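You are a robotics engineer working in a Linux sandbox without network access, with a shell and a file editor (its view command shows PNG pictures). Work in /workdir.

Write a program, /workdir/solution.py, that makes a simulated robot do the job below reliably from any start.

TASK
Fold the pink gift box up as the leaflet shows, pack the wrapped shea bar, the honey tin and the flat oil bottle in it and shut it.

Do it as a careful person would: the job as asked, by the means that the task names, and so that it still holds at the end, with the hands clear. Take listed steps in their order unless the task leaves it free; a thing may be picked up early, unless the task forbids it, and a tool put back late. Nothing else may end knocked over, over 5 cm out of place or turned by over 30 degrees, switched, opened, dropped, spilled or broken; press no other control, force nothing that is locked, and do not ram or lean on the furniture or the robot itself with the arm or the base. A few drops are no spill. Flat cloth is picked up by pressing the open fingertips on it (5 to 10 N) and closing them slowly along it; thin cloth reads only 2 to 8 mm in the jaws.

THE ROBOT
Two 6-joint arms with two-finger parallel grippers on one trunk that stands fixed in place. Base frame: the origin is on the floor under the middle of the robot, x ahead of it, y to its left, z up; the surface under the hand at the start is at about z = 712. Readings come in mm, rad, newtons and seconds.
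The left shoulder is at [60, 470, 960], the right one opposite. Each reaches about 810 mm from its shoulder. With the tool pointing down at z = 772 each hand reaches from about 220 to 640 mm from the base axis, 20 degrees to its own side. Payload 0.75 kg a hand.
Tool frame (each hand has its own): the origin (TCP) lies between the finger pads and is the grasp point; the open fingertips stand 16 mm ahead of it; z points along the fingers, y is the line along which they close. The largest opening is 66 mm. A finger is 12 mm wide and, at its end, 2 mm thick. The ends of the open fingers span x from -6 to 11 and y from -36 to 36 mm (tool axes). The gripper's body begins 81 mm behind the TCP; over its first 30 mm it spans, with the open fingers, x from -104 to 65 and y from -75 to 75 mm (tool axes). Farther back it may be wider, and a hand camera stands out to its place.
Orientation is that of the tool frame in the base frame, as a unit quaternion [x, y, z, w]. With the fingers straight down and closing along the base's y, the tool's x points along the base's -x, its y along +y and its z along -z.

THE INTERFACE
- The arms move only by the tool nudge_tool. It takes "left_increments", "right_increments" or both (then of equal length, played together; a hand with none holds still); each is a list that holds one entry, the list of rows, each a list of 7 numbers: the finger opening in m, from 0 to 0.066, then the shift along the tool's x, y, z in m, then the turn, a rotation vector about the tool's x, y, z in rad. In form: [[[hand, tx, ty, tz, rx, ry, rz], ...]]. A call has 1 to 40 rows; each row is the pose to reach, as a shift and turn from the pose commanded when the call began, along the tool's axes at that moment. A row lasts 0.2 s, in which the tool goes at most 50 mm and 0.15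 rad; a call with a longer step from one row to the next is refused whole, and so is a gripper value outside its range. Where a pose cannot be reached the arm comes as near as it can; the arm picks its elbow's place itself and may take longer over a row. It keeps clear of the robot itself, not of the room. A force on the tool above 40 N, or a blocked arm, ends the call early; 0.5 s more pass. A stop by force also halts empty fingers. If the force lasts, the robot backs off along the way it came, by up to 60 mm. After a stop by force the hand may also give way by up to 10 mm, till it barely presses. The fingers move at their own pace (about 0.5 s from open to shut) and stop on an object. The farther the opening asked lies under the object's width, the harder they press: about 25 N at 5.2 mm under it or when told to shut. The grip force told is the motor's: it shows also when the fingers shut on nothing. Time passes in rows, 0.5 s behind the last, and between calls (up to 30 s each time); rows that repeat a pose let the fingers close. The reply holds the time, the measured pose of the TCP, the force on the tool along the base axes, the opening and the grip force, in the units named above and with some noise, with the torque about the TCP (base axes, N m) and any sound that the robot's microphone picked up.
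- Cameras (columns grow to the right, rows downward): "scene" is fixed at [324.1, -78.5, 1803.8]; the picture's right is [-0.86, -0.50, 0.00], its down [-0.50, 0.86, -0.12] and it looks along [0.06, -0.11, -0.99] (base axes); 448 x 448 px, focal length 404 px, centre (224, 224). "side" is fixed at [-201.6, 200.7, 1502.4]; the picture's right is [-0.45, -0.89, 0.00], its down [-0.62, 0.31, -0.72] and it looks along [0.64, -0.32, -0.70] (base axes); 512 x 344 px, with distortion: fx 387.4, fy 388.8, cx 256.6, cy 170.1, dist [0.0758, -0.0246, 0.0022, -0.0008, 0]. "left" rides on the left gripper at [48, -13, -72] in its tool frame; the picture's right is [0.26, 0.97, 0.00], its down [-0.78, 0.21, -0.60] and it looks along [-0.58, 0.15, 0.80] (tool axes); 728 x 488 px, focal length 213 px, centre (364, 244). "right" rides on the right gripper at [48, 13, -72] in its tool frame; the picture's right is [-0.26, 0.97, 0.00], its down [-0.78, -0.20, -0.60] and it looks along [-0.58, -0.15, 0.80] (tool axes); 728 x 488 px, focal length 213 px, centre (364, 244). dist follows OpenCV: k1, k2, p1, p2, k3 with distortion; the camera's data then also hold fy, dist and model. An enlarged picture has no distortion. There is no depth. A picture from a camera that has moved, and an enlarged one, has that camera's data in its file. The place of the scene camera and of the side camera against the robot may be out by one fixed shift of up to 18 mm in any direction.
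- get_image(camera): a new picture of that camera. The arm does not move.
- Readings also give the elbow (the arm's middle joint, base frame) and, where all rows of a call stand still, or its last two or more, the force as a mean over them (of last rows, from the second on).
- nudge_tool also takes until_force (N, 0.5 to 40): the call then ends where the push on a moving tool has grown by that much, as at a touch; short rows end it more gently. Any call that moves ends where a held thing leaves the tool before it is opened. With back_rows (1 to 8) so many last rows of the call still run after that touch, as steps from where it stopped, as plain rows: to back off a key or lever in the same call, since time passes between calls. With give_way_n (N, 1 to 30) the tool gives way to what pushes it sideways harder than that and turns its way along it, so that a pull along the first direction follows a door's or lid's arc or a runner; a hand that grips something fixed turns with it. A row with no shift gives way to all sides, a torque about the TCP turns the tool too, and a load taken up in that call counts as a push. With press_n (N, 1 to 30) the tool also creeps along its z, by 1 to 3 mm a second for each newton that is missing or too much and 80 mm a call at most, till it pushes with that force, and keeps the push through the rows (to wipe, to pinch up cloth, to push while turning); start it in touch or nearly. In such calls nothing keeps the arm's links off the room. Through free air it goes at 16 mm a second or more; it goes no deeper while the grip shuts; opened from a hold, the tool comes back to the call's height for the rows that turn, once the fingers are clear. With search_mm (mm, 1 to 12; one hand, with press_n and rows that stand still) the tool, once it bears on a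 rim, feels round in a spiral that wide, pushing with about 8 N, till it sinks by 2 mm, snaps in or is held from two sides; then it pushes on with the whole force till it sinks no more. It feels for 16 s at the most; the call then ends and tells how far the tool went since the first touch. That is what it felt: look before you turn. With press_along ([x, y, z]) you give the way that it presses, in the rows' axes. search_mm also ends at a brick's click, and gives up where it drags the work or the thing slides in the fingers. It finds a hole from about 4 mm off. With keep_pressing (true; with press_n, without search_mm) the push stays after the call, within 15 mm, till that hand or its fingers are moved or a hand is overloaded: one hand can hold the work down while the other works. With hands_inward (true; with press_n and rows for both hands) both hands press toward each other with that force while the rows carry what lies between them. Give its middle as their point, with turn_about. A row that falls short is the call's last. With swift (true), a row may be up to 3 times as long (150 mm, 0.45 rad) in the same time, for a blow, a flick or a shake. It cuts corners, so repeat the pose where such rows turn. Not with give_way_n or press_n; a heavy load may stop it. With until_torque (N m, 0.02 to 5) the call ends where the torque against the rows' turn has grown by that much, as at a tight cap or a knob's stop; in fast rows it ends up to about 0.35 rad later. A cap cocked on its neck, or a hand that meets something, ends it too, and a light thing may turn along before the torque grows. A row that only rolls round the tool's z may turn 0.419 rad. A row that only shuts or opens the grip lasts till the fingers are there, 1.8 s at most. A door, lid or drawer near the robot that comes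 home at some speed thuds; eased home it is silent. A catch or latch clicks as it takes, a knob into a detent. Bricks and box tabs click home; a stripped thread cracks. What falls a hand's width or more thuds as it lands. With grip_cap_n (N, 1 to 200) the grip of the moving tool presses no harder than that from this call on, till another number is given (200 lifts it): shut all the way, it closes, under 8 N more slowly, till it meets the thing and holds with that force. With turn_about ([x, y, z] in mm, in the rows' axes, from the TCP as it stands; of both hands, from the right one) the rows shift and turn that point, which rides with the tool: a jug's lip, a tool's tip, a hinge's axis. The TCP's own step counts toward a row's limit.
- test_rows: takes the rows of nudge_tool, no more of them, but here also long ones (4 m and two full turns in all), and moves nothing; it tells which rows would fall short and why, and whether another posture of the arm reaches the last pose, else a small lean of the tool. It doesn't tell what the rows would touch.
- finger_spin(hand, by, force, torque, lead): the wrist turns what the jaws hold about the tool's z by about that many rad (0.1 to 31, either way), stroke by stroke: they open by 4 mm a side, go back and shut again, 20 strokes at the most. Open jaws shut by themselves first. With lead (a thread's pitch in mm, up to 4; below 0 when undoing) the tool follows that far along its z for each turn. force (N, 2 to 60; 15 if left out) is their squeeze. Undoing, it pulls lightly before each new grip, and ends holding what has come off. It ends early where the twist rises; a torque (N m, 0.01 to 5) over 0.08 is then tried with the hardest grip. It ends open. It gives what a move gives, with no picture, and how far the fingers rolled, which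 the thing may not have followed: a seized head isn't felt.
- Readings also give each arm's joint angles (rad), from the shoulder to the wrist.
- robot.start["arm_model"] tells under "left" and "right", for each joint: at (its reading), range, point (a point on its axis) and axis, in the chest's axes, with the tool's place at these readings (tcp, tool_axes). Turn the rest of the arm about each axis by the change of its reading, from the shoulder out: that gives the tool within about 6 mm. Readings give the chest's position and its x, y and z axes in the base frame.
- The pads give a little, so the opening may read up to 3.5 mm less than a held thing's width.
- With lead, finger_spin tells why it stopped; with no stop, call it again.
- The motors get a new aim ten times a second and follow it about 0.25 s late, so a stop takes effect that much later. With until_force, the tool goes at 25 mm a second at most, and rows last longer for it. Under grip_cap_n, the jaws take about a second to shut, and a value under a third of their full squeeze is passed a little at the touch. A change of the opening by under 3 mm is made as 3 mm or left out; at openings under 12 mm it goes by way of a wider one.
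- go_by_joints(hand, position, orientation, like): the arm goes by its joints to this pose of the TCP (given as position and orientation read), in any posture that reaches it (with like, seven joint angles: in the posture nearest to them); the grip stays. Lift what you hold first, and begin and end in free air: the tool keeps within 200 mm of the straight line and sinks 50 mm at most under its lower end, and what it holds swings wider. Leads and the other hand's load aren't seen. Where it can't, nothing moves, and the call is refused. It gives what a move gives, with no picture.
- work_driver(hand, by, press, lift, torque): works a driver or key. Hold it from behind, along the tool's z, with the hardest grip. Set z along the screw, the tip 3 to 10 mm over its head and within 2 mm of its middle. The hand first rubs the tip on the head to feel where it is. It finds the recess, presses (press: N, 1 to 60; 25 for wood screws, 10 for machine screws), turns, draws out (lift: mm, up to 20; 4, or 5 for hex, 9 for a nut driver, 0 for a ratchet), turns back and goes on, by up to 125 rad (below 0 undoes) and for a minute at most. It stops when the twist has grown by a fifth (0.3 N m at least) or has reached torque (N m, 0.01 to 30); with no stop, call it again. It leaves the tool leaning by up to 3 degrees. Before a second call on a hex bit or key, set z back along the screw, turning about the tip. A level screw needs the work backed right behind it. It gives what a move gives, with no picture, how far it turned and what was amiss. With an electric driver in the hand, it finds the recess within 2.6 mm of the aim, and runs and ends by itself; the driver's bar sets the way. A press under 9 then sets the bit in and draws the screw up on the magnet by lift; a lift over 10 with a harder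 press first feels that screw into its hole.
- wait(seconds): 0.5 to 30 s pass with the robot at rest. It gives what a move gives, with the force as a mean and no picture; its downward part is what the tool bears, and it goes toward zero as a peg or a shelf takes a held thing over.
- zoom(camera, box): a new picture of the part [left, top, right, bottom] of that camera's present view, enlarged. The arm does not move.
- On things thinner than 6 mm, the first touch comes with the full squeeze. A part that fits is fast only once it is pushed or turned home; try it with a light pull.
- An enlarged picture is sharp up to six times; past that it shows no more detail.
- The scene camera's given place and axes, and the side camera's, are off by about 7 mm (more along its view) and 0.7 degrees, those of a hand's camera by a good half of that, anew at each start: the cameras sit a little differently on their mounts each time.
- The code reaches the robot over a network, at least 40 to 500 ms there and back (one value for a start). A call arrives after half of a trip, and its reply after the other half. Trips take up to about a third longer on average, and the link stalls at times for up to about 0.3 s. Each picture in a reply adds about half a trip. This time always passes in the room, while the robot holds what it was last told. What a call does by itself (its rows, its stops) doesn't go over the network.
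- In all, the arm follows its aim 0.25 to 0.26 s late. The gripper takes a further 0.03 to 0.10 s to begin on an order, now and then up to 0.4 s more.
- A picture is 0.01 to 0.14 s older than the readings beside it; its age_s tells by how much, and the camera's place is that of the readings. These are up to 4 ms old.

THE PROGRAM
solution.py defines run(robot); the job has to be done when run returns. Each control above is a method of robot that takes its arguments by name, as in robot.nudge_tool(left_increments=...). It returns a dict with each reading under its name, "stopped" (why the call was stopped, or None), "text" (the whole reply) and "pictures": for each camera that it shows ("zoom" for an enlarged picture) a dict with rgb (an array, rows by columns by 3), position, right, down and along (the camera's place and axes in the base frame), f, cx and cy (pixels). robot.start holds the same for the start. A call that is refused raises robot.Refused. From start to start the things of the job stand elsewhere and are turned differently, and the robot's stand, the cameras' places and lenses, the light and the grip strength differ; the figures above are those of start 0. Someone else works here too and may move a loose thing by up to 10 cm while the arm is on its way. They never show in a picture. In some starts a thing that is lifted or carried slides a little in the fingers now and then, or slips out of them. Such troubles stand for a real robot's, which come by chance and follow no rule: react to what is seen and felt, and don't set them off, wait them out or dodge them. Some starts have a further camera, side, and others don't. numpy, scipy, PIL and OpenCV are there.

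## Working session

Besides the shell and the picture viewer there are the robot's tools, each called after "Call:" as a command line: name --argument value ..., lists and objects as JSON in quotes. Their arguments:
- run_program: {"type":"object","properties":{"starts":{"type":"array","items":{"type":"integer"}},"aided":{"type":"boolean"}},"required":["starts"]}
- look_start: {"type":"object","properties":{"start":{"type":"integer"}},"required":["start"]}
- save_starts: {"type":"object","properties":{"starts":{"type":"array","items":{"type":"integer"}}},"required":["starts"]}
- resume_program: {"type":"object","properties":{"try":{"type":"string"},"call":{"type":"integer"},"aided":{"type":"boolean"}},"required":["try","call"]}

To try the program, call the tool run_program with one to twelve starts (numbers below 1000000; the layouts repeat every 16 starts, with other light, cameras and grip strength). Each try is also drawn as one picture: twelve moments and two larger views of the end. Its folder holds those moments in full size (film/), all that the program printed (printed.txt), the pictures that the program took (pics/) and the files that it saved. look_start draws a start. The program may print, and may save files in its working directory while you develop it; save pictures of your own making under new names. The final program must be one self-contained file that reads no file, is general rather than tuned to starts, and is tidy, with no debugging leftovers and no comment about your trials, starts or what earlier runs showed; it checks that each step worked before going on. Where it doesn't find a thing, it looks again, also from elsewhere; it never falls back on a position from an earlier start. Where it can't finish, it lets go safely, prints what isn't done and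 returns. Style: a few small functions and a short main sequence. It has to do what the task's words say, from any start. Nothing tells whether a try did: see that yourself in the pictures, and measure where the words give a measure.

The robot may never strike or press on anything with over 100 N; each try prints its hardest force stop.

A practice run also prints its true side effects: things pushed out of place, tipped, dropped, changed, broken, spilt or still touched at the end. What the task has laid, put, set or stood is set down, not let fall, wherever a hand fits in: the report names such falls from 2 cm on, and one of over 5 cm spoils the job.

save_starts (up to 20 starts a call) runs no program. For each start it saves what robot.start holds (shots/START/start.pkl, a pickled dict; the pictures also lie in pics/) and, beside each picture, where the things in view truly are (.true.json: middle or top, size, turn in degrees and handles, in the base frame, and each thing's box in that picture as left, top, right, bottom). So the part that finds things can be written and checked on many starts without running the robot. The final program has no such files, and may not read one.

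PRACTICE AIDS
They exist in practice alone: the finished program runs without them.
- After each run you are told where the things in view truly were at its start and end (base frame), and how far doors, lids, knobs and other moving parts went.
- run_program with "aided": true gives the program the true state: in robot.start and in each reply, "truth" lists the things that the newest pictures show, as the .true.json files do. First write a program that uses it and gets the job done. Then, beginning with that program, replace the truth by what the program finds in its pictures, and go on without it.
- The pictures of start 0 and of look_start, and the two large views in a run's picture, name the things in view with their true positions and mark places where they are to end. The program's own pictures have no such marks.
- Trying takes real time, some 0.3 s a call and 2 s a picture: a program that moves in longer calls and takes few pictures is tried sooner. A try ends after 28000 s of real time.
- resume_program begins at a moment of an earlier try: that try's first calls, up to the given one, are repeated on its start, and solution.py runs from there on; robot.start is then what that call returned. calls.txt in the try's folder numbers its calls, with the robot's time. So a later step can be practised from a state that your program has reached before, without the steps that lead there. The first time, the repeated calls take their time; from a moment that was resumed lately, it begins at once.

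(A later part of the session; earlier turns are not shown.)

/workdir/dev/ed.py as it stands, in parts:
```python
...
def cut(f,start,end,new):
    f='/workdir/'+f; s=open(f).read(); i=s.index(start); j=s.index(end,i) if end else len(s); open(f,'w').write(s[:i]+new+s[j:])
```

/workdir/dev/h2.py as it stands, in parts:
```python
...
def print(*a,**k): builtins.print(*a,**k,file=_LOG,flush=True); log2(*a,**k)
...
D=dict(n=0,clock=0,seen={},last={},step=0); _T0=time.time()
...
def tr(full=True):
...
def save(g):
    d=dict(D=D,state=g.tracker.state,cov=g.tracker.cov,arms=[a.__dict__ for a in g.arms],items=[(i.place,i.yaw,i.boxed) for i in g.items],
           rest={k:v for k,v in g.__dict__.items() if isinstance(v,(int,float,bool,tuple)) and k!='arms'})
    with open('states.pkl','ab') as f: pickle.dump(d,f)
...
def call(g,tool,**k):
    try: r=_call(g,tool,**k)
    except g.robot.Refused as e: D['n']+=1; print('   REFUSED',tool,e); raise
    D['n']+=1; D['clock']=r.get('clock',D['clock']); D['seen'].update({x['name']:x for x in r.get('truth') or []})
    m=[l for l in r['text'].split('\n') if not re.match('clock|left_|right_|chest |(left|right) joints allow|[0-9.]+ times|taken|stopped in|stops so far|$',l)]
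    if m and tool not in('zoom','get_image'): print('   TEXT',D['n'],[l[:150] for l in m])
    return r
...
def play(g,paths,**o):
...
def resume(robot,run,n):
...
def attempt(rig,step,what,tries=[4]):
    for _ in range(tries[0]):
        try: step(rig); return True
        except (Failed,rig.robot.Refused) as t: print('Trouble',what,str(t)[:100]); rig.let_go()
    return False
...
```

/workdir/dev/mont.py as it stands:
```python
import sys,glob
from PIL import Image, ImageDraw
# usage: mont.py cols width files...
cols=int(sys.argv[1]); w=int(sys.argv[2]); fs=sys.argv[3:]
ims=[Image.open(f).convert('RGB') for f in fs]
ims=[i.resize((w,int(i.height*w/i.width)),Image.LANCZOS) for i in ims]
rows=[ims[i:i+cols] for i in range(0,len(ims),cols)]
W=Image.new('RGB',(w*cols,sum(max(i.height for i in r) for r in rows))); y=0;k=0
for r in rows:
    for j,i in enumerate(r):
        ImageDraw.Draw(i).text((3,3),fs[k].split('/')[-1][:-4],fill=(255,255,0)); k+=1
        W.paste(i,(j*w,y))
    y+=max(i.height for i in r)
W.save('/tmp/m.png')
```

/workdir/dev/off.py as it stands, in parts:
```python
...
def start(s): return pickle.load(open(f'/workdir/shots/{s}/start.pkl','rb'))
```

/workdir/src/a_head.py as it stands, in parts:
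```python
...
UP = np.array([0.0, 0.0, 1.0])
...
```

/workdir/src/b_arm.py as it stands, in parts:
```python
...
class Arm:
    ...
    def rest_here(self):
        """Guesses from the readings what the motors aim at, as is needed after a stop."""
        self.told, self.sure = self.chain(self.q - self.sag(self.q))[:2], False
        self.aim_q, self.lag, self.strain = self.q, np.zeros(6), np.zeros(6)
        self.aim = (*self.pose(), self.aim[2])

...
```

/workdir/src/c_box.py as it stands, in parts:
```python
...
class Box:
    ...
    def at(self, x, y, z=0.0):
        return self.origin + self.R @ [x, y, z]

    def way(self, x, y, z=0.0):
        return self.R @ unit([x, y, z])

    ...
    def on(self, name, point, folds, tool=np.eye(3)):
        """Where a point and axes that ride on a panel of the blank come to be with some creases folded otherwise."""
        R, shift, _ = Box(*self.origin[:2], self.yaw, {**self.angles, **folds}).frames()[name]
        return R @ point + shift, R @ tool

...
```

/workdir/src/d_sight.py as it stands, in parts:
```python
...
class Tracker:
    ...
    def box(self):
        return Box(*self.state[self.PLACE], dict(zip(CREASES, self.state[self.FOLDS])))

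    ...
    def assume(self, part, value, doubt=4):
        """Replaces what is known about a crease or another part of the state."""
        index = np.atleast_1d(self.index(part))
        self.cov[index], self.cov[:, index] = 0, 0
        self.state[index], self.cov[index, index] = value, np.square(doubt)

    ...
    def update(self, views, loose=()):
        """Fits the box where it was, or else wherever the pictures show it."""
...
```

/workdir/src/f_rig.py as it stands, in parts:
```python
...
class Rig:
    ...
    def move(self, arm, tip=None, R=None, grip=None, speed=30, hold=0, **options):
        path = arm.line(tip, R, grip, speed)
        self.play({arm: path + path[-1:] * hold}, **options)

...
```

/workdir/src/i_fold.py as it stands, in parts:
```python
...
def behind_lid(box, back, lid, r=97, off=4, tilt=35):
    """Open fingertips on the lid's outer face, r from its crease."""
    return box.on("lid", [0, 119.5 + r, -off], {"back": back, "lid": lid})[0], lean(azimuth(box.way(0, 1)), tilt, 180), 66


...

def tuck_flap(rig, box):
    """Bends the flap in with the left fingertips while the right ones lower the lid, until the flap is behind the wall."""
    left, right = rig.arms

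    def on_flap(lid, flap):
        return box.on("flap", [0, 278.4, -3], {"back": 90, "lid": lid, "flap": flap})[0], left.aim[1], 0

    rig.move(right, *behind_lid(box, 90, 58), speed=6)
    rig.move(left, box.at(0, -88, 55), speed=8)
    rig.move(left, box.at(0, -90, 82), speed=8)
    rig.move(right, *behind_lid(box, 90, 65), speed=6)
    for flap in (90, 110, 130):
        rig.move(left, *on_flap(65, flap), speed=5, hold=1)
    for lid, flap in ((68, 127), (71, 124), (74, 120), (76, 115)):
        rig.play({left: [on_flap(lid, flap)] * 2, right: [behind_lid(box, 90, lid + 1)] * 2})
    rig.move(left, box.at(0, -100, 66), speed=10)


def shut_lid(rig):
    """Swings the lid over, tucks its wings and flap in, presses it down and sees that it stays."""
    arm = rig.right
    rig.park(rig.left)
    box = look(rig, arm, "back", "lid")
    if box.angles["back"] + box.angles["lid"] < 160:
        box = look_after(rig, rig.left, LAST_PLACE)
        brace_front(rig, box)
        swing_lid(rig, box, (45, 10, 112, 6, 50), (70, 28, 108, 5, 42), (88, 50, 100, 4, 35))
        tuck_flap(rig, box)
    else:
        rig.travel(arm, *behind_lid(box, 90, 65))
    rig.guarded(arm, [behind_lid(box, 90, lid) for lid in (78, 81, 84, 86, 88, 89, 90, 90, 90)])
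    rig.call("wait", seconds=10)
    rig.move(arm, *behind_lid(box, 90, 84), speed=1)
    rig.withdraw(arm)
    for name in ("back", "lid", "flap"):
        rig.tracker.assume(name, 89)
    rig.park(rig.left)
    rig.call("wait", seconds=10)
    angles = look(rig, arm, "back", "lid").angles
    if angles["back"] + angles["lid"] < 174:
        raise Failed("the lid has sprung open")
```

```bash
cd /workdir; for s in 115 110 113; do sed -n '/===== 9/,$p' runs/090_start$s/log2.txt | grep -vE "travel|fit " | cut -c1-170; done; cat dev/x.sh; dev/x.sh <<'E'
def run(robot):
    def show(r):
        D['seen'].update({x['name']:x for x in r.get('truth') or []}); print(tr()); print([ (k,r[k]) for k in r if k.endswith(('position','force','width')) ])
    show(robot.start)
    for c in ('left','right','scene'): show(robot.get_image(camera=c))
    print([(k,v.get('centre')) for k,v in D['seen'].items() if 'pink' in k])
    try: show(robot.get_image(camera='side'))
    except Exception as e: print(e)
E
```

```text
===== 9 shut_lid call 807 2166s real 1824s (374 -9 713 y-180 t0) LS=89 RS=89 LFE=90 RFE=90 LBE=85 RBE=85 FW=89 WT=87 IW=92 BW=42 FLAP=77 LW=90 RW=90
807 2184s look right BW LID (381 -11 y180) err [ 7.2 -2.5] 0.2 BW=43/42 LID=-1/0 RBE=79/85
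813 2200s look left (380 -10 y180) err [ 6.7 -1. ] -0.0 RBE=79/85
817 L 2209s brace_front/shut_lid [  0.9 -73.4  36.5] e [ 0.9 -0.4 -1.5] F [-3  3  2] w 0.0 0N 
820 R 2223s guarded/swing_lid [ -0.5 259.7  88. ] e [-0.5 -0.7 -0.7] F [-2  0  2] w 65.9 0N 
821 R 2224s guarded/swing_lid [ -1.1 238.6  77.1] e [-1.1 -0.8 -1.2] F [-2 -1  1] w 65.9 0N bottle(417 -37 724 y-178 t0)
822 R 2226s guarded/swing_lid [ -2.9 209.7  83. ] e [-2.9 -0.2 -0.6] F [-1 -1 -2] w 65.9 0N 
823 R 2227s guarded/swing_lid [ -1.9 173.6 122. ] e [-1.9 -1.  -1.6] F [-2  0 -3] w 65.9 0N LID=1
824 R 2229s guarded/swing_lid [ -0.3 101.6 151.2] e [-0.3 -1.6 -1.9] F [-2 -2  0] w 65.9 0N LID=4
825 R 2230s guarded/swing_lid [ -2.9  36.  142.2] e [-2.9  0.1 -0.3] F [-3 -3  1] w 65.9 0N LID=25 bottle(418 -37 724 y-178 t0)
826 R 2232s guarded/swing_lid [ -3.    3.4 119. ] e [-3.   1.8 -0.3] F [-2 -4  1] w 65.9 0N BW=90 LID=47 bottle(417 -37 724 y-178 t0)
817 2231s swing_lid  (374 -10 713 y-180 t0) LS=89 RS=89 LFE=90 RFE=90 LBE=85 RBE=85 FW=89 WT=87 IW=92 BW=90 LID=47 FLAP=77 LW=90 RW=90
827 R 2233s tuck_flap/shut_lid [ -3.1  -8.3 104.8] e [-3.1  0.3  0.6] F [-2 -4  2] w 65.9 0N LID=58
828 L 2235s tuck_flap/shut_lid [ -1.  -87.4  55. ] e [-1.   0.6  0. ] F [ 2 -2 -3] w 0.0 0N 
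829 L 2236s tuck_flap/shut_lid [ -0.4 -90.6  81.3] e [-0.4 -0.6 -0.7] F [ 2 -2 -3] w 0.0 0N bottle(417 -36 724 y-178 t0)
830 R 2238s tuck_flap/shut_lid [ -3.8 -14.5  95.2] e [-3.8  0.1  1.2] F [-3 -4  2] w 65.9 0N (375 -10 713 y-180 t0) LID=64 tin(371 16 725 y-124 t0) bottle(418 -36 724 y-1
831 L 2240s tuck_flap/shut_lid [ -2.1 -64.4  81.8] e [-2.1 -1.9 -1.5] F [-2  4  2] w 0.0 0N (375 -9 713 y-180 t0) FLAP=86 bottle(418 -35 724 y-178 t0)
832 L 2242s tuck_flap/shut_lid [ -3.5 -56.6  78.7] e [-3.5 -2.5 -1.2] F [-3  5  2] w 0.0 0N LID=65 FLAP=102
833 L 2243s tuck_flap/shut_lid [ -3.6 -48.9  77.4] e [-3.6 -3.9 -2.3] F [-2  5  1] w 0.0 0N LID=66 FLAP=118 bottle(418 -36 724 y-178 t0)
834 L 2244s tuck_flap/shut_lid [ -3.1 -52.3  70. ] e [-3.1 -4.5 -3.3] F [1 2 0] w 0.0 0N LID=69 FLAP=114
834 R 2244s tuck_flap/shut_lid [ -4.  -17.7  89.4] e [-4.  -0.2  1.5] F [-2 -4  4] w 65.9 0N 
835 L 2246s tuck_flap/shut_lid [ -3.2 -54.5  63.9] e [-3.2 -4.3 -2.9] F [1 1 0] w 0.0 0N LID=71 FLAP=113 LW=89
835 R 2246s tuck_flap/shut_lid [ -3.8 -20.3  85.1] e [-3.8 -0.8  1.9] F [-2 -4  4] w 65.9 0N 
836 L 2247s tuck_flap/shut_lid [ -2.5 -57.4  56.7] e [-2.5 -4.6 -3.3] F [0 0 0] w 0.0 0N LID=75 FLAP=109
836 R 2247s tuck_flap/shut_lid [ -4.1 -22.1  79.6] e [-4.1 -1.   1.2] F [-3 -4  2] w 65.9 0N 
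837 L 2248s tuck_flap/shut_lid [ -2.  -59.3  53.5] e [-2.  -4.  -1.9] F [1 0 0] w 0.0 1N LID=77 FLAP=104
837 R 2248s tuck_flap/shut_lid [ -4.  -22.4  76.5] e [-4.  -0.4  1.4] F [-2 -3  4] w 65.9 0N 
838 L 2250s tuck_flap/shut_lid [ -1.4 -99.9  67.1] e [-1.4  0.1  1.1] F [ 3 -2 -2] w 0.0 0N BW=89 LID=78 FLAP=96 tin(370 16 725 y-123 t0) bottle(418 -35 724 y-178 t0)
826 2250s tuck_flap  (375 -9 713 y-180 t0) LS=89 RS=89 LFE=90 RFE=90 LBE=85 RBE=85 FW=89 WT=87 IW=92 BW=89 LID=78 FLAP=96 LW=89 RW=90
839 R 2252s guarded/shut_lid [ -3.5 -25.4  64.7] e [-3.5 -0.9  1.2] F [-2 -4  3] w 65.9 0N BW=90 LID=84 FLAP=94
840 R 2253s guarded/shut_lid [ -3.9 -26.3  56.8] e [-3.9 -1.   1.7] F [-2 -2  3] w 65.9 0N LID=89 FLAP=91 RW=89
841 R 2254s guarded/shut_lid [ -3.7 -26.6  55.1] e [-3.7 -1.2  1.7] F [-2 -4  3] w 65.9 0N LID=90 FLAP=90
843 R 2268s shut_lid/attempt [  0.2 -25.3  62.2] e [ 0.2 -0.8 -1.3] F [ 3  3 -3] w 65.9 0N BW=87 FLAP=89 tin(370 17 725 y-123 t0)
844 R 2270s withdraw/shut_lid [  0.4 -25.1  62.3] e [ 0.4 -0.6 -1.2] F [ 4  2 -3] w 65.9 0N 
845 R 2271s withdraw/shut_lid [ 0.2 -9.7 85. ] e [ 0.2 -1.3 -1.4] F [ 2  2 -3] w 65.9 0N 
847 2296s look right BW LID (380 -11 y180) err [ 5.6 -2.1] 0.3 BW=88/87 LID=89/90 RBE=79/89 RW=82/89 LBE=83/89
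===== end call 853 2308s real 1921s (375 -9 713 y-180 t0) LS=89 RS=89 LFE=90 RFE=90 LBE=89 RBE=89 FW=89 WT=87 IW=92 BW=87 LID=90 FLAP=89 LW=89 RW=89
===== 9 shut_lid call 799 2019s real 1749s (379 -11 713 y178 t0) LS=89 RS=89 LFE=90 RFE=90 LBE=85 RBE=85 FW=89 WT=85 IW=94 BW=42 FLAP=73 LW=90 RW=88
799 2029s look right BW LID (380 -11 y178) err [ 1.2 -0.4] -0.4 BW=42/42 LID=-0/0
804 2041s look left (379 -10 y177) err [0.2 0.8] -0.5
808 L 2049s brace_front/shut_lid [ -0.5 -73.8  36.5] e [-0.5 -0.8 -1.5] F [-2  2  1] w 0.0 26N 
811 R 2064s guarded/swing_lid [  1.5 261.8  89.3] e [1.5 1.6 0.1] F [-2  0  2] w 66.0 0N 
812 R 2065s guarded/swing_lid [  0.9 240.3  78.9] e [0.9 1.2 0.2] F [-2 -1  2] w 66.0 0N 
813 R 2067s guarded/swing_lid [  0.6 210.4  85.5] e [0.6 0.7 1.6] F [-1 -1 -2] w 66.0 0N 
814 R 2068s guarded/swing_lid [  0.9 176.5 124. ] e [0.9 1.9 0.3] F [-1 -1 -3] w 66.0 0N LID=1
815 R 2069s guarded/swing_lid [  0.2 103.7 152.3] e [ 0.2  0.5 -0.8] F [-3 -2  0] w 66.0 0N LID=4
816 R 2071s guarded/swing_lid [ -1.1  38.2 142.7] e [-1.1  2.3  0.2] F [-4 -5  1] w 66.0 0N LID=23
817 R 2072s guarded/swing_lid [ -2.2   4.2 119. ] e [-2.2  2.6 -0.3] F [-2 -4  1] w 66.0 0N BW=90 LID=46
808 2072s swing_lid  (379 -11 713 y178 t0) LS=89 RS=89 LFE=90 RFE=90 LBE=85 RBE=85 FW=89 WT=85 IW=94 BW=90 LID=46 FLAP=73 LW=90 RW=88
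818 R 2074s tuck_flap/shut_lid [ -2.1  -7.  105.7] e [-2.1  1.6  1.6] F [-2 -4  2] w 66.0 0N LID=56
819 L 2075s tuck_flap/shut_lid [  0.4 -88.4  54.9] e [ 0.4 -0.4 -0.1] F [ 2 -2 -3] w 0.0 26N 
820 L 2076s tuck_flap/shut_lid [  0.9 -89.4  81.5] e [ 0.9  0.6 -0.5] F [ 2 -3 -3] w 0.0 26N 
821 R 2078s tuck_flap/shut_lid [ -2.2 -13.4  95.4] e [-2.2  1.2  1.4] F [-2 -3  2] w 66.0 0N (379 -10 713 y178 t0) LID=64
822 L 2080s tuck_flap/shut_lid [ -2.6 -66.4  81.3] e [-2.6 -3.8 -2. ] F [-4  3  2] w 0.0 25N FLAP=83
823 L 2081s tuck_flap/shut_lid [ -2.8 -58.2  78.6] e [-2.8 -4.1 -1.3] F [-2  4  1] w 0.0 26N FLAP=98
824 L 2083s tuck_flap/shut_lid [ -4.1 -50.1  77.2] e [-4.1 -5.  -2.5] F [-3  5  3] w 0.0 26N (379 -11 713 y178 t0) BW=89 LID=66 FLAP=113
825 L 2084s tuck_flap/shut_lid [ -2.1 -52.4  70.2] e [-2.1 -4.6 -3. ] F [0 1 1] w 0.0 26N LID=70 FLAP=111
825 R 2084s tuck_flap/shut_lid [ -2.1 -16.3  89. ] e [-2.1  1.2  1.1] F [-2 -4  3] w 66.0 0N 
826 L 2085s tuck_flap/shut_lid [ -1.2 -54.2  63.7] e [-1.2 -3.9 -3. ] F [0 1 1] w 0.0 26N BW=88 LID=73 FLAP=108
826 R 2085s tuck_flap/shut_lid [ -2.4 -17.9  84.5] e [-2.4  1.5  1.3] F [-2 -4  3] w 66.0 0N 
827 L 2086s tuck_flap/shut_lid [ -0.7 -56.6  57.9] e [-0.7 -3.8 -2.2] F [1 0 1] w 0.0 26N LID=76 FLAP=104
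827 R 2086s tuck_flap/shut_lid [ -2.1 -19.2  80. ] e [-2.1  1.8  1.6] F [-2 -3  2] w 66.0 0N 
828 L 2087s tuck_flap/shut_lid [ -0.9 -58.3  53.8] e [-0.9 -3.  -1.7] F [0 0 2] w 0.0 26N LID=78 FLAP=100
828 R 2087s tuck_flap/shut_lid [ -2.2 -20.   76.8] e [-2.2  2.   1.7] F [-3 -3  2] w 66.0 0N 
829 L 2089s tuck_flap/shut_lid [  -0.6 -100.6   67.4] e [-0.6 -0.6  1.4] F [ 2 -2 -1] w 0.0 26N (379 -10 713 y178 t0) LID=79 FLAP=95
817 2089s tuck_flap  (379 -10 713 y178 t0) LS=89 RS=89 LFE=90 RFE=90 LBE=85 RBE=85 FW=89 WT=85 IW=94 BW=88 LID=79 FLAP=95 LW=90 RW=88
830 R 2091s guarded/shut_lid [ -2.2 -23.3  66.2] e [-2.2  1.1  2.7] F [-3 -3  2] w 66.0 0N BW=89 LID=85 FLAP=93 LW=89
831 R 2092s guarded/shut_lid [ -2.2 -24.   57. ] e [-2.2  1.4  1.9] F [-1 -4  3] w 66.0 0N LID=90 FLAP=90
832 R 2093s guarded/shut_lid [ -2.1 -24.4  55.2] e [-2.1  1.   1.8] F [-2 -4  2] w 66.0 0N LID=91 FLAP=89
834 R 2107s shut_lid/attempt [  0.5 -24.5  63.5] e [ 0.5 -0.1 -0. ] F [ 3  3 -2] w 66.0 0N BW=87 FLAP=88 bottle(418 -34 724 y-3 t0)
835 R 2108s withdraw/shut_lid [  0.6 -24.5  63.6] e [ 0.6 -0.1  0.1] F [ 2  3 -2] w 66.0 0N 
836 R 2110s withdraw/shut_lid [-0.4 -6.9 87.2] e [-0.4  1.5  0.7] F [ 3  3 -2] w 66.0 0N 
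838 2135s look right BW LID (379 -11 y178) err [ 0.9 -1.5] -0.1 BW=88/87 LID=90/91 RBE=83/89 RW=79/88 LW=82/89
===== end call 845 2147s real 1821s (379 -10 713 y178 t0) LS=89 RS=89 LFE=90 RFE=90 LBE=89 RBE=89 FW=89 WT=85 IW=94 BW=87 LID=91 FLAP=88 LW=89 RW=88
===== 9 shut_lid call 868 2102s real 1850s (379 -7 713 y177 t0) LS=89 RS=89 LFE=90 RFE=90 LBE=85 RBE=85 FW=89 WT=85 IW=94 BW=39 FLAP=74 LW=90 RW=90
868 2110s look right BW LID (380 -10 y177) err [ 1.2 -3.7] -0.4 BW=38/39 LID=0/-0
873 2122s look left (379 -11 y177) err [ 0.6 -4.3] -0.4
877 L 2129s brace_front/shut_lid [  0.7 -73.5  36.5] e [ 0.7 -0.5 -1.5] F [-2  2  1] w 0.0 0N 
880 R 2144s guarded/swing_lid [  1.3 264.3  77.4] e [ 1.3 -0.7 -0.7] F [-2  0  1] w 66.0 0N 
881 R 2145s guarded/swing_lid [  1.6 243.8  67.4] e [ 1.6  0.4 -1.4] F [-1  0  1] w 66.0 0N 
882 R 2146s guarded/swing_lid [  1.  213.   76.9] e [ 1.  -0.1 -0.9] F [ 0  0 -2] w 66.0 0N 
883 R 2147s guarded/swing_lid [  0.8 173.8 123.6] e [ 0.8 -0.8 -0.1] F [ 0  0 -2] w 66.0 0N LID=1
884 R 2149s guarded/swing_lid [  0.4 102.9 153.1] e [ 0.4 -0.4  0. ] F [-2 -2  1] w 66.0 0N LID=4
885 R 2150s guarded/swing_lid [  0.3  36.7 143.3] e [0.3 0.8 0.9] F [-3 -4  1] w 66.0 0N (379 -8 714 y176 t0) LID=24
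886 R 2151s guarded/swing_lid [ -0.9   2.3 119.2] e [-0.9  0.7 -0. ] F [-3 -3  1] w 66.0 0N (379 -8 713 y176 t0) BW=90 LID=47
877 2150s swing_lid  (379 -8 713 y176 t0) LS=89 RS=89 LFE=90 RFE=90 LBE=85 RBE=85 FW=89 WT=85 IW=94 BW=90 LID=47 FLAP=74 LW=90 RW=90
887 R 2153s tuck_flap/shut_lid [ -1.1  -9.6 105.4] e [-1.1 -1.1  1.2] F [-1 -4  2] w 66.0 0N LID=57
888 L 2154s tuck_flap/shut_lid [ -0.1 -88.3  55.1] e [-0.1 -0.3  0.1] F [ 2 -3 -2] w 0.0 0N 
889 L 2155s tuck_flap/shut_lid [ -0.5 -89.2  81.5] e [-0.5  0.8 -0.5] F [ 2 -2 -2] w 0.0 1N LID=58 bar(335 -35 725 y-95 t0)
890 R 2156s tuck_flap/shut_lid [ -1.  -14.5  96.6] e [-1.   0.2  2.6] F [-2 -3  2] w 66.0 0N LID=64
891 L 2159s tuck_flap/shut_lid [ -1.3 -64.4  81.4] e [-1.3 -1.9 -1.9] F [-2  4  2] w 0.0 1N FLAP=85
892 L 2160s tuck_flap/shut_lid [ -2.6 -57.4  78.3] e [-2.6 -3.3 -1.6] F [-2  4  2] w 0.0 0N FLAP=100
893 L 2161s tuck_flap/shut_lid [ -3.4 -49.4  77.5] e [-3.4 -4.3 -2.2] F [-3  5  1] w 0.0 1N FLAP=115 bar(335 -36 725 y-95 t0)
894 L 2162s tuck_flap/shut_lid [ -2.6 -51.3  70. ] e [-2.6 -3.5 -3.3] F [0 1 0] w 0.0 1N LID=69 FLAP=112 bottle(418 -39 724 y-6 t0)
894 R 2162s tuck_flap/shut_lid [ -1.  -16.8  90.5] e [-1.   0.7  2.6] F [-2 -3  3] w 66.0 0N 
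895 L 2163s tuck_flap/shut_lid [ -2.3 -54.1  63.5] e [-2.3 -3.9 -3.2] F [2 1 0] w 0.0 0N LID=72 FLAP=109
895 R 2163s tuck_flap/shut_lid [ -0.9 -18.7  85. ] e [-0.9  0.7  1.8] F [-2 -3  3] w 66.0 0N 
896 L 2164s tuck_flap/shut_lid [ -1.6 -55.4  57.3] e [-1.6 -2.6 -2.8] F [1 0 1] w 0.0 0N LID=75 FLAP=108
896 R 2164s tuck_flap/shut_lid [ -1.1 -20.4  80. ] e [-1.1  0.7  1.6] F [-3 -3  3] w 66.0 0N 
897 L 2165s tuck_flap/shut_lid [ -1.6 -58.2  52.5] e [-1.6 -2.8 -3. ] F [1 1 2] w 0.0 1N BW=89 LID=78 FLAP=102
897 R 2165s tuck_flap/shut_lid [ -1.1 -21.5  76.4] e [-1.1  0.5  1.3] F [-2 -3  3] w 66.0 0N 
898 L 2167s tuck_flap/shut_lid [  0.3 -99.4  66.2] e [0.3 0.6 0.2] F [ 2 -2 -2] w 0.0 0N (379 -7 713 y177 t0) BW=88 LID=79 FLAP=95 tin(376 20 725 y-5 t0) bottle(418 -37 7
886 2167s tuck_flap  (379 -7 713 y177 t0) LS=89 RS=89 LFE=90 RFE=90 LBE=85 RBE=85 FW=89 WT=85 IW=94 BW=88 LID=79 FLAP=95 LW=90 RW=90
899 R 2168s guarded/shut_lid [ -0.7 -24.1  64.8] e [-0.7  0.4  1.3] F [-2 -3  3] w 66.0 0N BW=89 LID=86 FLAP=93
900 R 2170s guarded/shut_lid [ -0.6 -25.2  57. ] e [-0.6  0.1  1.9] F [-2 -4  4] w 66.0 0N BW=90 LID=90 FLAP=90
901 R 2171s guarded/shut_lid [ -1.  -26.1  55.7] e [-1.  -0.7  2.3] F [-2 -3  2] w 66.0 0N 
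903 R 2184s shut_lid/attempt [  2.1 -23.3  62.1] e [ 2.1  1.2 -1.4] F [ 3  2 -3] w 66.0 0N BW=89 LID=91 FLAP=89
904 R 2185s withdraw/shut_lid [  2.1 -23.2  62.3] e [ 2.1  1.3 -1.2] F [ 2  2 -2] w 66.0 0N 
905 R 2186s withdraw/shut_lid [ 0.8 -8.2 86.1] e [ 0.8  0.2 -0.3] F [ 2  3 -2] w 66.0 0N 
907 2211s look right BW LID (380 -11 y177) err [ 1.3 -4.2] -0.4 BW=89/89 LID=90/91 RBE=82/90
===== end call 913 2222s real 1934s (379 -7 713 y177 t0) LS=89 RS=89 LFE=90 RFE=90 LBE=90 RBE=90 FW=89 WT=85 IW=94 BW=89 LID=91 FLAP=89 LW=90 RW=90
#!/bin/sh
# build solution.py from src, the harness and an experiment on stdin
cd /workdir; cat src/*.py dev/h2.py - > solution.py; python3 -m py_compile solution.py
```

Call:
resume_program --try "089_start115" --call 819 --aided true

```text
start 115: the program ran to its end; ended at 2210 s after 4 calls; force stops 0; side effects: kit box lid is still touched; kit box flap is still touched; kit box roll is still touched; picture: runs/091_start115/film.png
truly, at the start (base frame, mm): pink gift box middle [354.0, -92.0, 713.0], turned 180.0 degrees; wrapped shea bar middle [573.0, 36.0, 722.0], turned 21.0 degrees; pink gift box inside top [354.0, -93.0, 715.0], turned 180.0 degrees; honey tin middle [335.0, 146.0, 722.0], turned -177.0 degrees; flat oil bottle middle [488.0, 104.0, 721.0], turned 157.0 degrees; blue dish middle [346.0, 270.0, 719.0], turned 0.0 degrees; white bowl middle [406.0, 400.0, 744.0], turned 0.0 degrees; pink gift box back wall middle [354.0, -187.0, 713.0], turned to -0.0 degrees (shut 90.0, open 0.0); pink gift box right side middle [243.0, -91.0, 713.0], turned to 0.0 degrees (shut 90.0, open 0.0); pink gift box right back ear middle [243.0, -186.0, 713.0], turned to 0.0 degrees (shut 90.0, open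 0.0); pink gift box inner wall middle [355.0, 59.0, 713.0], turned to 0.0 degrees (shut 90.0, open 0.0); beeswax candle middle [246.0, 385.0, 732.0], turned 0.0 degrees; pink gift box front wall middle [355.0, 4.0, 713.0], turned to -0.0 degrees (shut 90.0, open 0.0); pink gift box left side middle [465.0, -92.0, 713.0], turned to 0.0 degrees (shut 90.0, open 0.0); pink gift box left back ear middle [464.0, -187.0, 713.0], turned to 0.0 degrees (shut 90.0, open 0.0); pink gift box lid middle [353.0, -278.0, 713.0], turned to -0.0 degrees (shut 90.0, open 0.0)
truly, at the end (base frame, mm): pink gift box middle [376.0, -7.0, 713.0], turned 178.0 degrees; honey tin middle [372.0, 21.0, 725.0], turned -124.0 degrees; pink gift box wall top middle [379.0, 61.0, 762.0], turned to 85.2 degrees (shut 90.0, open 0.0); pink gift box lid flap middle [378.0, 50.0, 783.0], turned to 103.6 degrees (shut 90.0, open 0.0); pink gift box lid middle [375.0, -15.0, 782.0], turned to 71.4 degrees (shut 90.0, open 0.0); pink gift box inner wall middle [378.0, 58.0, 738.0], turned to 93.9 degrees (shut 90.0, open 0.0); pink gift box front wall middle [379.0, 65.0, 738.0], turned to 89.4 degrees (shut 90.0, open 0.0); pink gift box left lid wing middle [458.0, -10.0, 766.0], turned to 90.4 degrees (shut 90.0, open 0.0); pink gift box right lid wing middle [294.0, -3.0, 766.0], turned to 89.9 degrees (shut 90.0, open 0.0); pink gift box back wall middle [373.0, -78.0, 738.0], turned to 90.6 degrees (shut 90.0, open 0.0); pink gift box left side middle [463.0, -11.0, 738.0], turned to 89.0 degrees (shut 90.0, open 0.0); pink gift box right side middle [289.0, -3.0, 738.0], turned to 89.0 degrees (shut 90.0, open 0.0); blue dish middle [346.0, 270.0, 719.0], turned 0.0 degrees; white bowl middle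 [406.0, 400.0, 744.0], turned 0.0 degrees; beeswax candle middle [246.0, 385.0, 732.0], turned 0.0 degrees; red candle cup middle [246.0, 465.0, 727.0], turned 0.0 degrees
truly, parts that move: pink gift box back wall turns from 90 (shut) to 0 (open) degrees: -0 at the start, -0.7 to 90.6 on the way, 90.6 at the end; pink gift box right side turns from 90 (shut) to 0 (open) degrees: 0 at the start, -0.2 to 144.3 on the way, 89 at the end; pink gift box right back ear turns from 90 (shut) to 0 (open) degrees: 0 at the start, -22.5 to 134.5 on the way, 85.1 at the end; pink gift box inner wall turns from 90 (shut) to 0 (open) degrees: 0 at the start, 0 to 130.9 on the way, 93.9 at the end; pink gift box front wall turns from 90 (shut) to 0 (open) degrees: -0 at the start, -0.2 to 90.6 on the way, 89.4 at the end; pink gift box left side turns from 90 (shut) to 0 (open) degrees: 0 at the start, 0 to 141.8 on the way, 89 at the end; pink gift box left back ear turns from 90 (shut) to 0 (open) degrees: 0 at the start, -15.2 to 135.3 on the way, 85.4 at the end; pink gift box lid turns from 90 (shut) to 0 (open) degrees: -0 at the start, -0.2 to 71.4 on the way, 71.4 at the end
```

```bash
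cd /workdir && cat runs/091_start115/log.txt | cut -c1-330; ls runs/091_start115/pics; cd runs/091_start115/pics; python3 ../../../dev/mont.py 2 728 $(ls *.png | grep -E "left|right|side" | tail -3)
```

```text
(376 -7 713 y178 t0) LS=89 LFE=90 RFE=90 FW=89 WT=85 IW=94 BW=90 LID=71 FLAP=104 LW=90 RW=90
[('left_position', [379.6, 61.6, 772.8]), ('left_force', [0.4, 2.4, 0.3]), ('left_gripper_width', 0.0), ('left_gripper_force', 2.3), ('right_position', [378.7, 2.5, 806.1]), ('right_force', [-2.8, -7.4, 9.2]), ('right_gripper_width', 65.9), ('right_gripper_force', 0.1), ('chest position', [-0.3, -0.3, 959.9])]
(376 -7 713 y178 t0) LS=89 LFE=90 RFE=90 FW=89 WT=85 IW=94 BW=90 LID=71 FLAP=104 LW=90 RW=90
[]
(376 -7 713 y178 t0) LS=89 LFE=90 RFE=90 FW=89 WT=85 IW=94 BW=90 LID=71 FLAP=104 LW=90 RW=90
[]
(376 -7 713 y178 t0) LS=89 LFE=90 RFE=90 FW=89 WT=85 IW=94 BW=90 LID=71 FLAP=104 LW=90 RW=90
[]
[('pink gift box', [376.0, -7.0, 713.0]), ('pink gift box inside', None), ('pink gift box wall top', [379.0, 61.0, 762.0]), ('pink gift box lid flap', [378.0, 50.0, 783.0]), ('pink gift box lid', [375.0, -15.0, 782.0]), ('pink gift box inner wall', [378.0, 58.0, 738.0]), ('pink gift box front wall', [379.0, 65.0, 738.0]), ('pink
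(376 -7 713 y178 t0) LS=89 RS=89 LFE=90 RFE=90 FW=89 WT=85 IW=94 BW=91 LID=71 FLAP=104 LW=90 RW=90
[]
884_left.json
884_left.png
885_right.json
885_right.png
886_scene.json
886_scene.png
887_side.json
887_side.png
```

View /tmp/m.png

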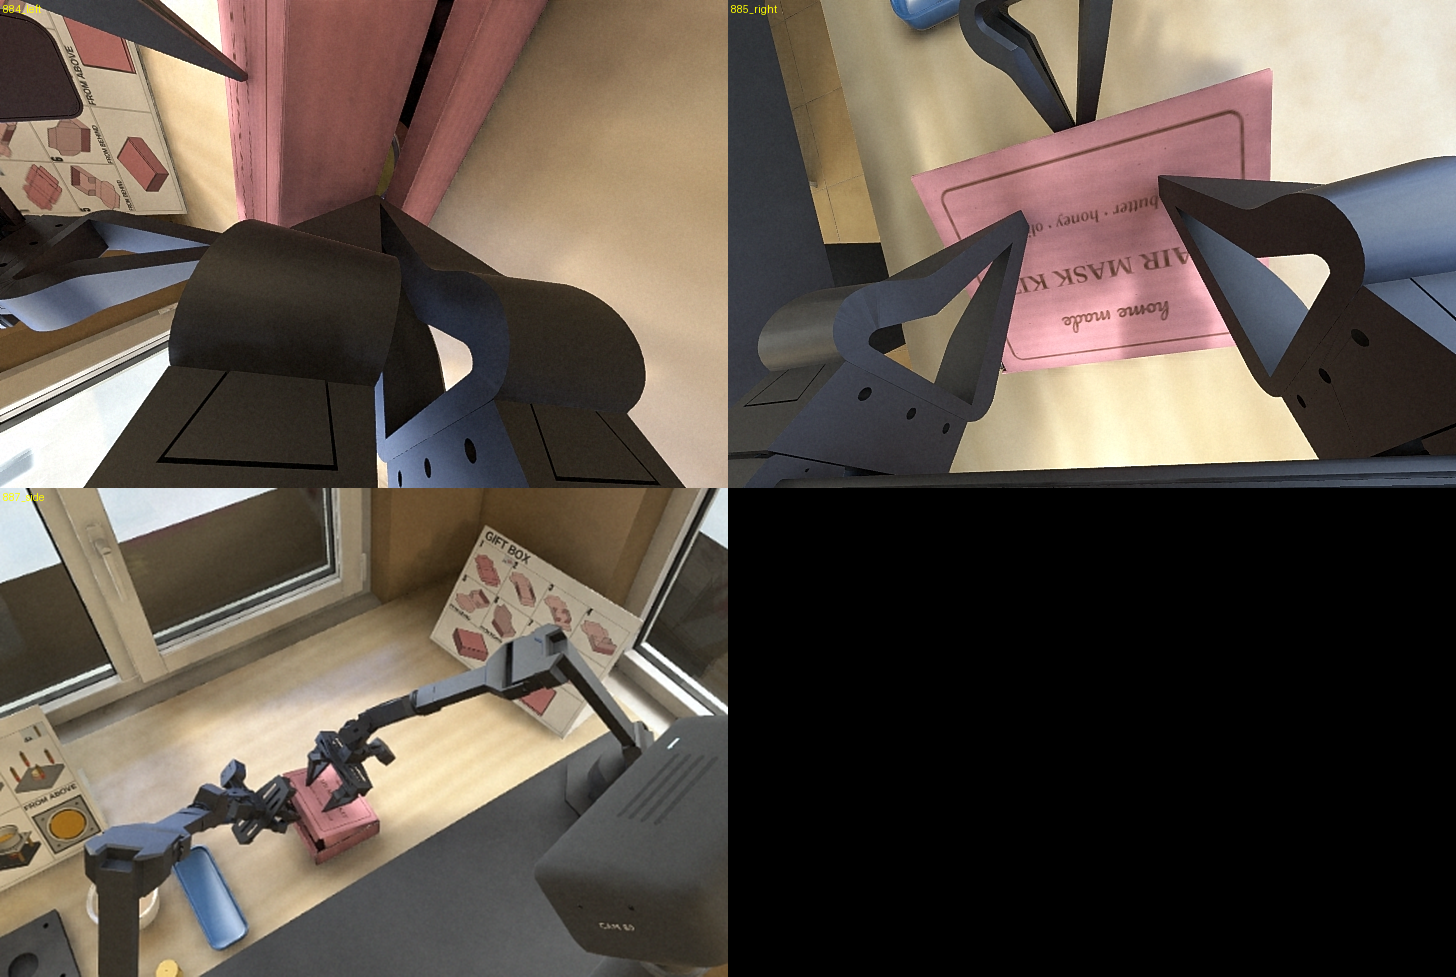

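```bash
cd /workdir && cp -r src dev/src_088 && cat dev/ed.py && sed -n 28,75p src/c_box.py && python3 - <<'E'
import sys; sys.path.insert(0,'dev')
from ed import *
cut('src/i_fold.py','def tuck_flap','def shut_lid','''def tuck_flap(rig, box):
    """Bends the flap in with the left fingertips while the right ones lower the lid, until the flap is behind the wall."""
    left, right = rig.arms

    def on_flap(lid, flap):
        return box.on("flap", [0, 276.5, -3], {"back": 90, "lid": lid, "flap": flap})[0], left.aim[1], 0

    rig.move(right, *behind_lid(box, 90, 58), speed=6)
    rig.move(left, box.at(0, -88, 55), speed=8)
    rig.move(left, box.at(0, -94, 98), speed=8)
    rig.move(right, *behind_lid(box, 90, 65), speed=6)
    for flap in (60, 80, 100, 115, 130):
        rig.move(left, *on_flap(65, flap), speed=5, hold=1)
        left.push = box.way(0, 1) * 4 * (flap > 70)
    for lid, flap in ((68, 127), (71, 124), (74, 120), (76, 115)):
        rig.play({left: [on_flap(lid, flap)] * 2, right: [behind_lid(box, 90, lid + 1)] * 2})
    left.push = 0 * UP
    rig.move(left, box.at(0, -100, 68), speed=10)


''')
E
cat >> dev/h2.py <<'E'
def borrow(robot,run,n,**angles):
    """A rig at a moment of a try without harness, with the calibration of another try on the same start."""
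    g=resume(robot,run,n); D['seen'].update({x['name']:x for x in robot.start.get('truth') or []})
    r=g.call('wait',seconds=0.5)
    for a in g.arms: a.push=0*UP; a.rest_here(); a.aim=(*a.aim[:2],a.width)
    for k,v in angles.items(): g.tracker.assume(k,v)
    return g
def finish(g,*steps,tries=3):
    attempt.__defaults__[0][0]=tries
    try:
        for s in steps:
            print('=====',s.__name__,'call',D['n'],tr()); save(g)
            if not attempt(g,s,s.__name__): print('GAVE UP'); break
    except Exception: print(traceback.format_exc())
    save(g); print('===== end call',D['n'],'%ds'%D['clock'],'real %ds'%(time.time()-_T0),tr())
E
dev/x.sh <<'E'
def run(robot):
    g=borrow(robot,'090_start115',807,back=89,lid=89,flap=89); finish(g,shut_lid,tries=2)
E
```

```text
def sub(f,a,b,n=1):
    f='/workdir/'+f; s=open(f).read(); assert a in s,(f,a[:60]); open(f,'w').write(s.replace(a,b) if n==0 else s.replace(a,b,n))
def cut(f,start,end,new):
    f='/workdir/'+f; s=open(f).read(); i=s.index(start); j=s.index(end,i) if end else len(s); open(f,'w').write(s[:i]+new+s[j:])
        panels["wing", sx] = ("lid", (82.2 * sx, 0), (sx, 0), half(
            [(82.2, 126.5), (90, 129.5), (97, 134.5), (104, 141.5), (113, 155), (121.5, 170), (121.5, 232), (82.2, 247.5)]))
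    return panels


def rim(outline):
    """Points every 4 mm along an outline, with the outward direction at each."""
    rows = []
    for a, b in zip(np.array(outline), np.roll(outline, -1, 0)):
        way, length = unit(b - a), np.linalg.norm(b - a)
        rows += [(*(a + way * s), 0, way[1], -way[0], 0) for s in np.arange(2 + length % 4 / 2, length - 1.9, 4)]
    return np.array(rows)


PANELS = blank()
CREASES = list(PANELS)[1:]
RIMS = {name: rim(panel[3]) for name, panel in PANELS.items()}
SIDES = [("side", 1), ("side", -1)]
LOCKED = ["front", "top", "inner", ("ear", 1, -1), ("ear", -1, -1), *SIDES]  # what the tabs hold in place
FLAPS = {"inner": (48.5, [(0, -124)]), "flap": (42, [(0, 252.4)]),  # how long each is, and where its crease may be worked
         **{("side", sx): (48.3, [(86.5 * sx, y) for y in (0, 22, -22, 44, -44)]) for sx in (1, -1)},
         **{("wing", sx): (39.3, [(82.2 * sx, 200)]) for sx in (1, -1)}}


class Box:
    """Place and folds of the box; its frame has x to its right, y to its back and its origin under the base's middle."""

    def __init__(self, x, y, yaw, angles=None):
        self.origin, self.yaw, self.R = np.array([x, y, TABLE]), yaw, spin(UP, yaw)
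        self.angles = angles or dict.fromkeys(CREASES, 0.0)

    def at(self, x, y, z=0.0):
        return self.origin + self.R @ [x, y, z]

    def way(self, x, y, z=0.0):
        return self.R @ unit([x, y, z])

    def frames(self):
        """For each panel, the turn and shift that lead from the flat blank to the room, and the creases that carry it."""
        frames = {"base": (self.R, self.at(0, 0, CARD / 2), {})}
        for name in CREASES:
            parent, point, out, _ = PANELS[name]
            R, shift, creases = frames[parent]
            point, axis = np.array([*point, 0]), np.array([out[1], -out[0], 0])
            fold = turn(axis * np.radians(self.angles[name]))
            frames[name] = (R @ fold, shift + R @ (point - fold @ point), {**creases, name: (shift + R @ point, R @ axis)})
        return frames
```

Call:
resume_program --try "089_start115" --call 829 --aided true

```text
start 115: the program ran to its end; ended at 2436 s after 65 calls; force stops 0; side effects: none; picture: runs/092_start115/film.png
truly, at the start (base frame, mm): pink gift box middle [354.0, -92.0, 713.0], turned 180.0 degrees; wrapped shea bar middle [573.0, 36.0, 722.0], turned 21.0 degrees; pink gift box inside top [354.0, -93.0, 715.0], turned 180.0 degrees; honey tin middle [335.0, 146.0, 722.0], turned -177.0 degrees; flat oil bottle middle [488.0, 104.0, 721.0], turned 157.0 degrees; blue dish middle [346.0, 270.0, 719.0], turned 0.0 degrees; white bowl middle [406.0, 400.0, 744.0], turned 0.0 degrees; pink gift box back wall middle [354.0, -187.0, 713.0], turned to -0.0 degrees (shut 90.0, open 0.0); pink gift box right side middle [243.0, -91.0, 713.0], turned to 0.0 degrees (shut 90.0, open 0.0); pink gift box right back ear middle [243.0, -186.0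, 713.0], turned to 0.0 degrees (shut 90.0, open 0.0); pink gift box inner wall middle [355.0, 59.0, 713.0], turned to 0.0 degrees (shut 90.0, open 0.0); beeswax candle middle [246.0, 385.0, 732.0], turned 0.0 degrees; pink gift box front wall middle [355.0, 4.0, 713.0], turned to -0.0 degrees (shut 90.0, open 0.0); pink gift box left side middle [465.0, -92.0, 713.0], turned to 0.0 degrees (shut 90.0, open 0.0); pink gift box left back ear middle [464.0, -187.0, 713.0], turned to 0.0 degrees (shut 90.0, open 0.0); pink gift box lid middle [353.0, -278.0, 713.0], turned to -0.0 degrees (shut 90.0, open 0.0)
truly, at the end (base frame, mm): pink gift box middle [366.0, -42.0, 713.0], turned 176.0 degrees; wrapped shea bar middle [323.0, -60.0, 725.0], turned -94.0 degrees; pink gift box inside top [365.0, -44.0, 715.0], turned 176.0 degrees; honey tin middle [366.0, -11.0, 725.0], turned -128.0 degrees; flat oil bottle middle [413.0, -49.0, 724.0], turned 180.0 degrees; beeswax candle middle [246.0, 385.0, 732.0], turned 0.0 degrees; red candle cup middle [246.0, 465.0, 727.0], turned 0.0 degrees; white bowl middle [406.0, 400.0, 744.0], turned 0.0 degrees; blue dish middle [346.0, 270.0, 719.0], turned 0.0 degrees; pink gift box lid flap middle [362.0, -99.0, 890.0], turned to 52.0 degrees (shut 90.0, open 0.0); pink gift box lid middle [360.0, -130.0, 816.0], turned to 51.0 degrees (shut 90.0, open 0.0); pink gift box right lid wing middle [279.0, -106.0, 815.0], turned to 88.4 degrees (shut 90.0, open 0.0); copper spoon middle [246.0, 608.0, 720.0], turned 90.0 degrees; leaflet middle [483.0, -609.0, 845.0], turned -171.0 degrees; warmer base middle [396.0, 590.0, 722.0], turned -90.0 degrees; pink gift box left lid wing middle [443.0, -117.0, 815.0], turned to 88.2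 degrees (shut 90.0, open 0.0)
truly, parts that move: pink gift box back wall turns from 90 (shut) to 0 (open) degrees: -0 at the start, -0 to 90.6 on the way, 76.1 at the end; pink gift box right side turns from 90 (shut) to 0 (open) degrees: 0 at the start, 0 to 89.6 on the way, 89.2 at the end; pink gift box right back ear turns from 90 (shut) to 0 (open) degrees: 0 at the start, 0 to 93.2 on the way, 92 at the end; pink gift box inner wall turns from 90 (shut) to 0 (open) degrees: 0 at the start, 0 to 96.6 on the way, 96.6 at the end; pink gift box front wall turns from 90 (shut) to 0 (open) degrees: -0 at the start, -0 to 90.6 on the way, 89.4 at the end; pink gift box left side turns from 90 (shut) to 0 (open) degrees: 0 at the start, 0 to 90 on the way, 89.6 at the end; pink gift box left back ear turns from 90 (shut) to 0 (open) degrees: 0 at the start, 0 to 106.7 on the way, 88.6 at the end; pink gift box lid turns from 90 (shut) to 0 (open) degrees: -0 at the start, -0 to 85.6 on the way, 51 at the end
```

```bash
cd /workdir; grep -vE "travel" runs/092_start115/log2.txt | cut -c1-190
```

```text
===== shut_lid call 808 (374 0 713 y178 t0) LS=89 RS=89 LFE=90 RFE=90 LBE=85 RBE=85 FW=89 WT=85 IW=94 BW=84 LID=70 FLAP=51 LW=90 RW=90
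   fit 814 True
808 2259s look right BW LID (378 -2 y178) err [ 6.7 -2.1] -0.2 BW=50/51 LID=49/51 FLAP=89/51 RBE=79/85
   fit 820 False
   fit 820 False
   fit 822 True
816 2287s look left (377 0 y178) err [ 5.9 -0.2] 0.1 FLAP=90/51 RBE=79/86
824 L 2297s brace_front/shut_lid [  0.5 -73.4  37.6] e [ 0.5 -0.4 -0.4] F [-2  2  1] w 0.0 3N 
826 R 2307s guarded/swing_lid [  0.3 148.8 193.6] e [ 0.3  0.4 -1.2] F [1 0 2] w 65.9 0N 
827 R 2308s guarded/swing_lid [  0.1 141.1 173.3] e [0.1 0.8 0.6] F [1 0 0] w 65.9 0N tin(368 28 725 y-123 t0)
828 R 2310s guarded/swing_lid [ -0.4 144.5 145.7] e [-0.4  0.8  0.5] F [0 0 1] w 65.9 0N 
829 R 2312s guarded/swing_lid [  0.5 174.8 123.5] e [ 0.5  0.1 -0.1] F [1 1 1] w 65.9 0N 
830 R 2313s guarded/swing_lid [  2.  101.6 152.7] e [ 2.  -1.7 -0.4] F [-3 -2  1] w 65.9 0N bar(330 -24 725 y-92 t0)
831 R 2314s guarded/swing_lid [ -0.   35.8 142.8] e [-0.  -0.1  0.4] F [-3 -3 -1] w 65.9 0N RBE=88 BW=64 LID=60
832 R 2316s guarded/swing_lid [-16.   -0.2 152.4] e [-16.   -1.8  33.2] F [ -8 -17  24] w 65.9 0N (387 11 723 y178 t8) RBE=93 FW=91 WT=84 BW=66 tin(383 41 731 y-123 t8) bottle(427 -15 737 y1
824 swing_lid     RAISED Stopped('the right hand was held back') (387 11 723 y178 t8) LS=89 RS=89 LFE=90 RFE=90 LBE=86 RBE=93 FW=91 WT=84 IW=94 BW=66 LID=60 FLAP=51 LW=90 RW=90
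Trouble shut_lid the right hand was held back
833 L 2317s let_go/attempt [  0.6 -77.3  32.4] e [15.4  9.9 -6.2] F [ 1  1 -4] w 13.8 0N (373 0 715 y179 t1) LS=90 LBE=107 FW=89 IW=95 BW=82 LID=59 LW=88 RW=89 tin(369 29 726 y-123 t1) bottl
834 L 2320s let_go/attempt [  0.9 -82.2  67.7] e [15.3 14.9 -2.1] F [ 2 -2 -3] w 65.9 0N (372 -20 713 y179 t0) LBE=89 LID=63 tin(369 10 725 y-123 t0) bottle(419 -25 724 y-179 t0) bar(330 -40
835 R 2321s let_go/attempt [ -2.   -1.7 122.5] e [ 0.8  1.1 -4.2] F [-1  0 -1] w 65.9 0N RBE=89
836 R 2323s let_go/attempt [  0.6   8.8 147.1] e [  3.3   2.8 -11.8] F [ 2  2 -1] w 65.9 0N RBE=88 BW=77 LID=58
   fit 848 True
843 2362s look right BW LID (379 -21 y179) err [ 7.2 -1.6] -0.3 BW=49/51 LID=51/51 FLAP=90/52 RBE=79/86
   fit 851 True
849 2378s look left (378 -21 y179) err [ 6.8 -1.5] -0.0 FLAP=90/52 RBE=79/86
853 L 2388s brace_front/shut_lid [  1.1 -74.2  38.1] e [ 1.1 -1.2  0.1] F [-2  2  2] w 0.0 22N 
855 R 2398s guarded/swing_lid [  1.3 148.6 194. ] e [ 1.3  0.3 -0.8] F [1 0 2] w 65.9 0N tin(369 9 725 y-123 t0)
856 R 2399s guarded/swing_lid [  0.5 140.4 171.8] e [ 0.5  0.1 -0.9] F [1 1 1] w 65.9 0N 
857 R 2401s guarded/swing_lid [ -0.3 143.4 144.8] e [-0.3 -0.3 -0.4] F [1 0 2] w 65.9 0N 
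858 R 2402s guarded/swing_lid [  0.3 173.  123.4] e [ 0.3 -1.6 -0.3] F [0 0 1] w 65.9 0N 
859 R 2404s guarded/swing_lid [  1.3 102.  153.5] e [ 1.3 -1.2  0.4] F [-2 -1  1] w 65.9 0N bar(330 -41 725 y-92 t0)
860 R 2405s guarded/swing_lid [  0.1  35.7 140.8] e [ 0.1 -0.2 -1.7] F [-3 -2  1] w 65.9 0N RBE=88 BW=64 LID=60
861 R 2406s guarded/swing_lid [-19.3   5.4 146.6] e [-19.3   3.8  27.4] F [ -8 -20  26] w 65.9 0N (391 -7 719 y179 t5) LS=90 RS=90 RBE=92 FW=90 BW=66 LW=90 RW=90 tin(387 24 728 y-123 t5) bot
853 swing_lid     RAISED Stopped('the right hand was held back') (391 -7 719 y179 t5) LS=90 RS=90 LFE=90 RFE=90 LBE=87 RBE=92 FW=90 WT=84 IW=95 BW=66 LID=60 FLAP=52 LW=90 RW=90
Trouble shut_lid the right hand was held back
862 L 2408s let_go/attempt [  3.7 -76.3  33.3] e [20.7 13.2 -5.5] F [ 1  0 -4] w 13.8 0N (365 -23 716 y175 t1) RS=89 LBE=89 FW=89 WT=82 IW=96 BW=82 LID=62 LW=88 RW=88 tin(365 10 727 y-126 t1
863 L 2410s let_go/attempt [  1.6 -83.   67.3] e [18.1 16.4 -2.7] F [ 2 -2 -2] w 65.9 0N (366 -42 713 y176 t0) IW=97 BW=83 LID=65 tin(366 -11 725 y-128 t0) bottle(413 -49 724 y180 t0) bar(32
864 R 2412s let_go/attempt [  1.1  -3.1 119.7] e [ 1.6  1.5 -4.3] F [-1  0 -2] w 65.9 0N 
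865 R 2414s let_go/attempt [  0.7   8.8 147.3] e [ 1.1  4.8 -8.9] F [ 3  3 -1] w 65.9 0N BW=77 LID=59
GAVE UP
===== end call 872 2435s real 146s (366 -42 713 y176 t0) LS=90 RS=89 LFE=90 RFE=90 LBE=89 RBE=92 FW=89 WT=82 IW=97 BW=76 LID=51 FLAP=52 LW=88 RW=88
```

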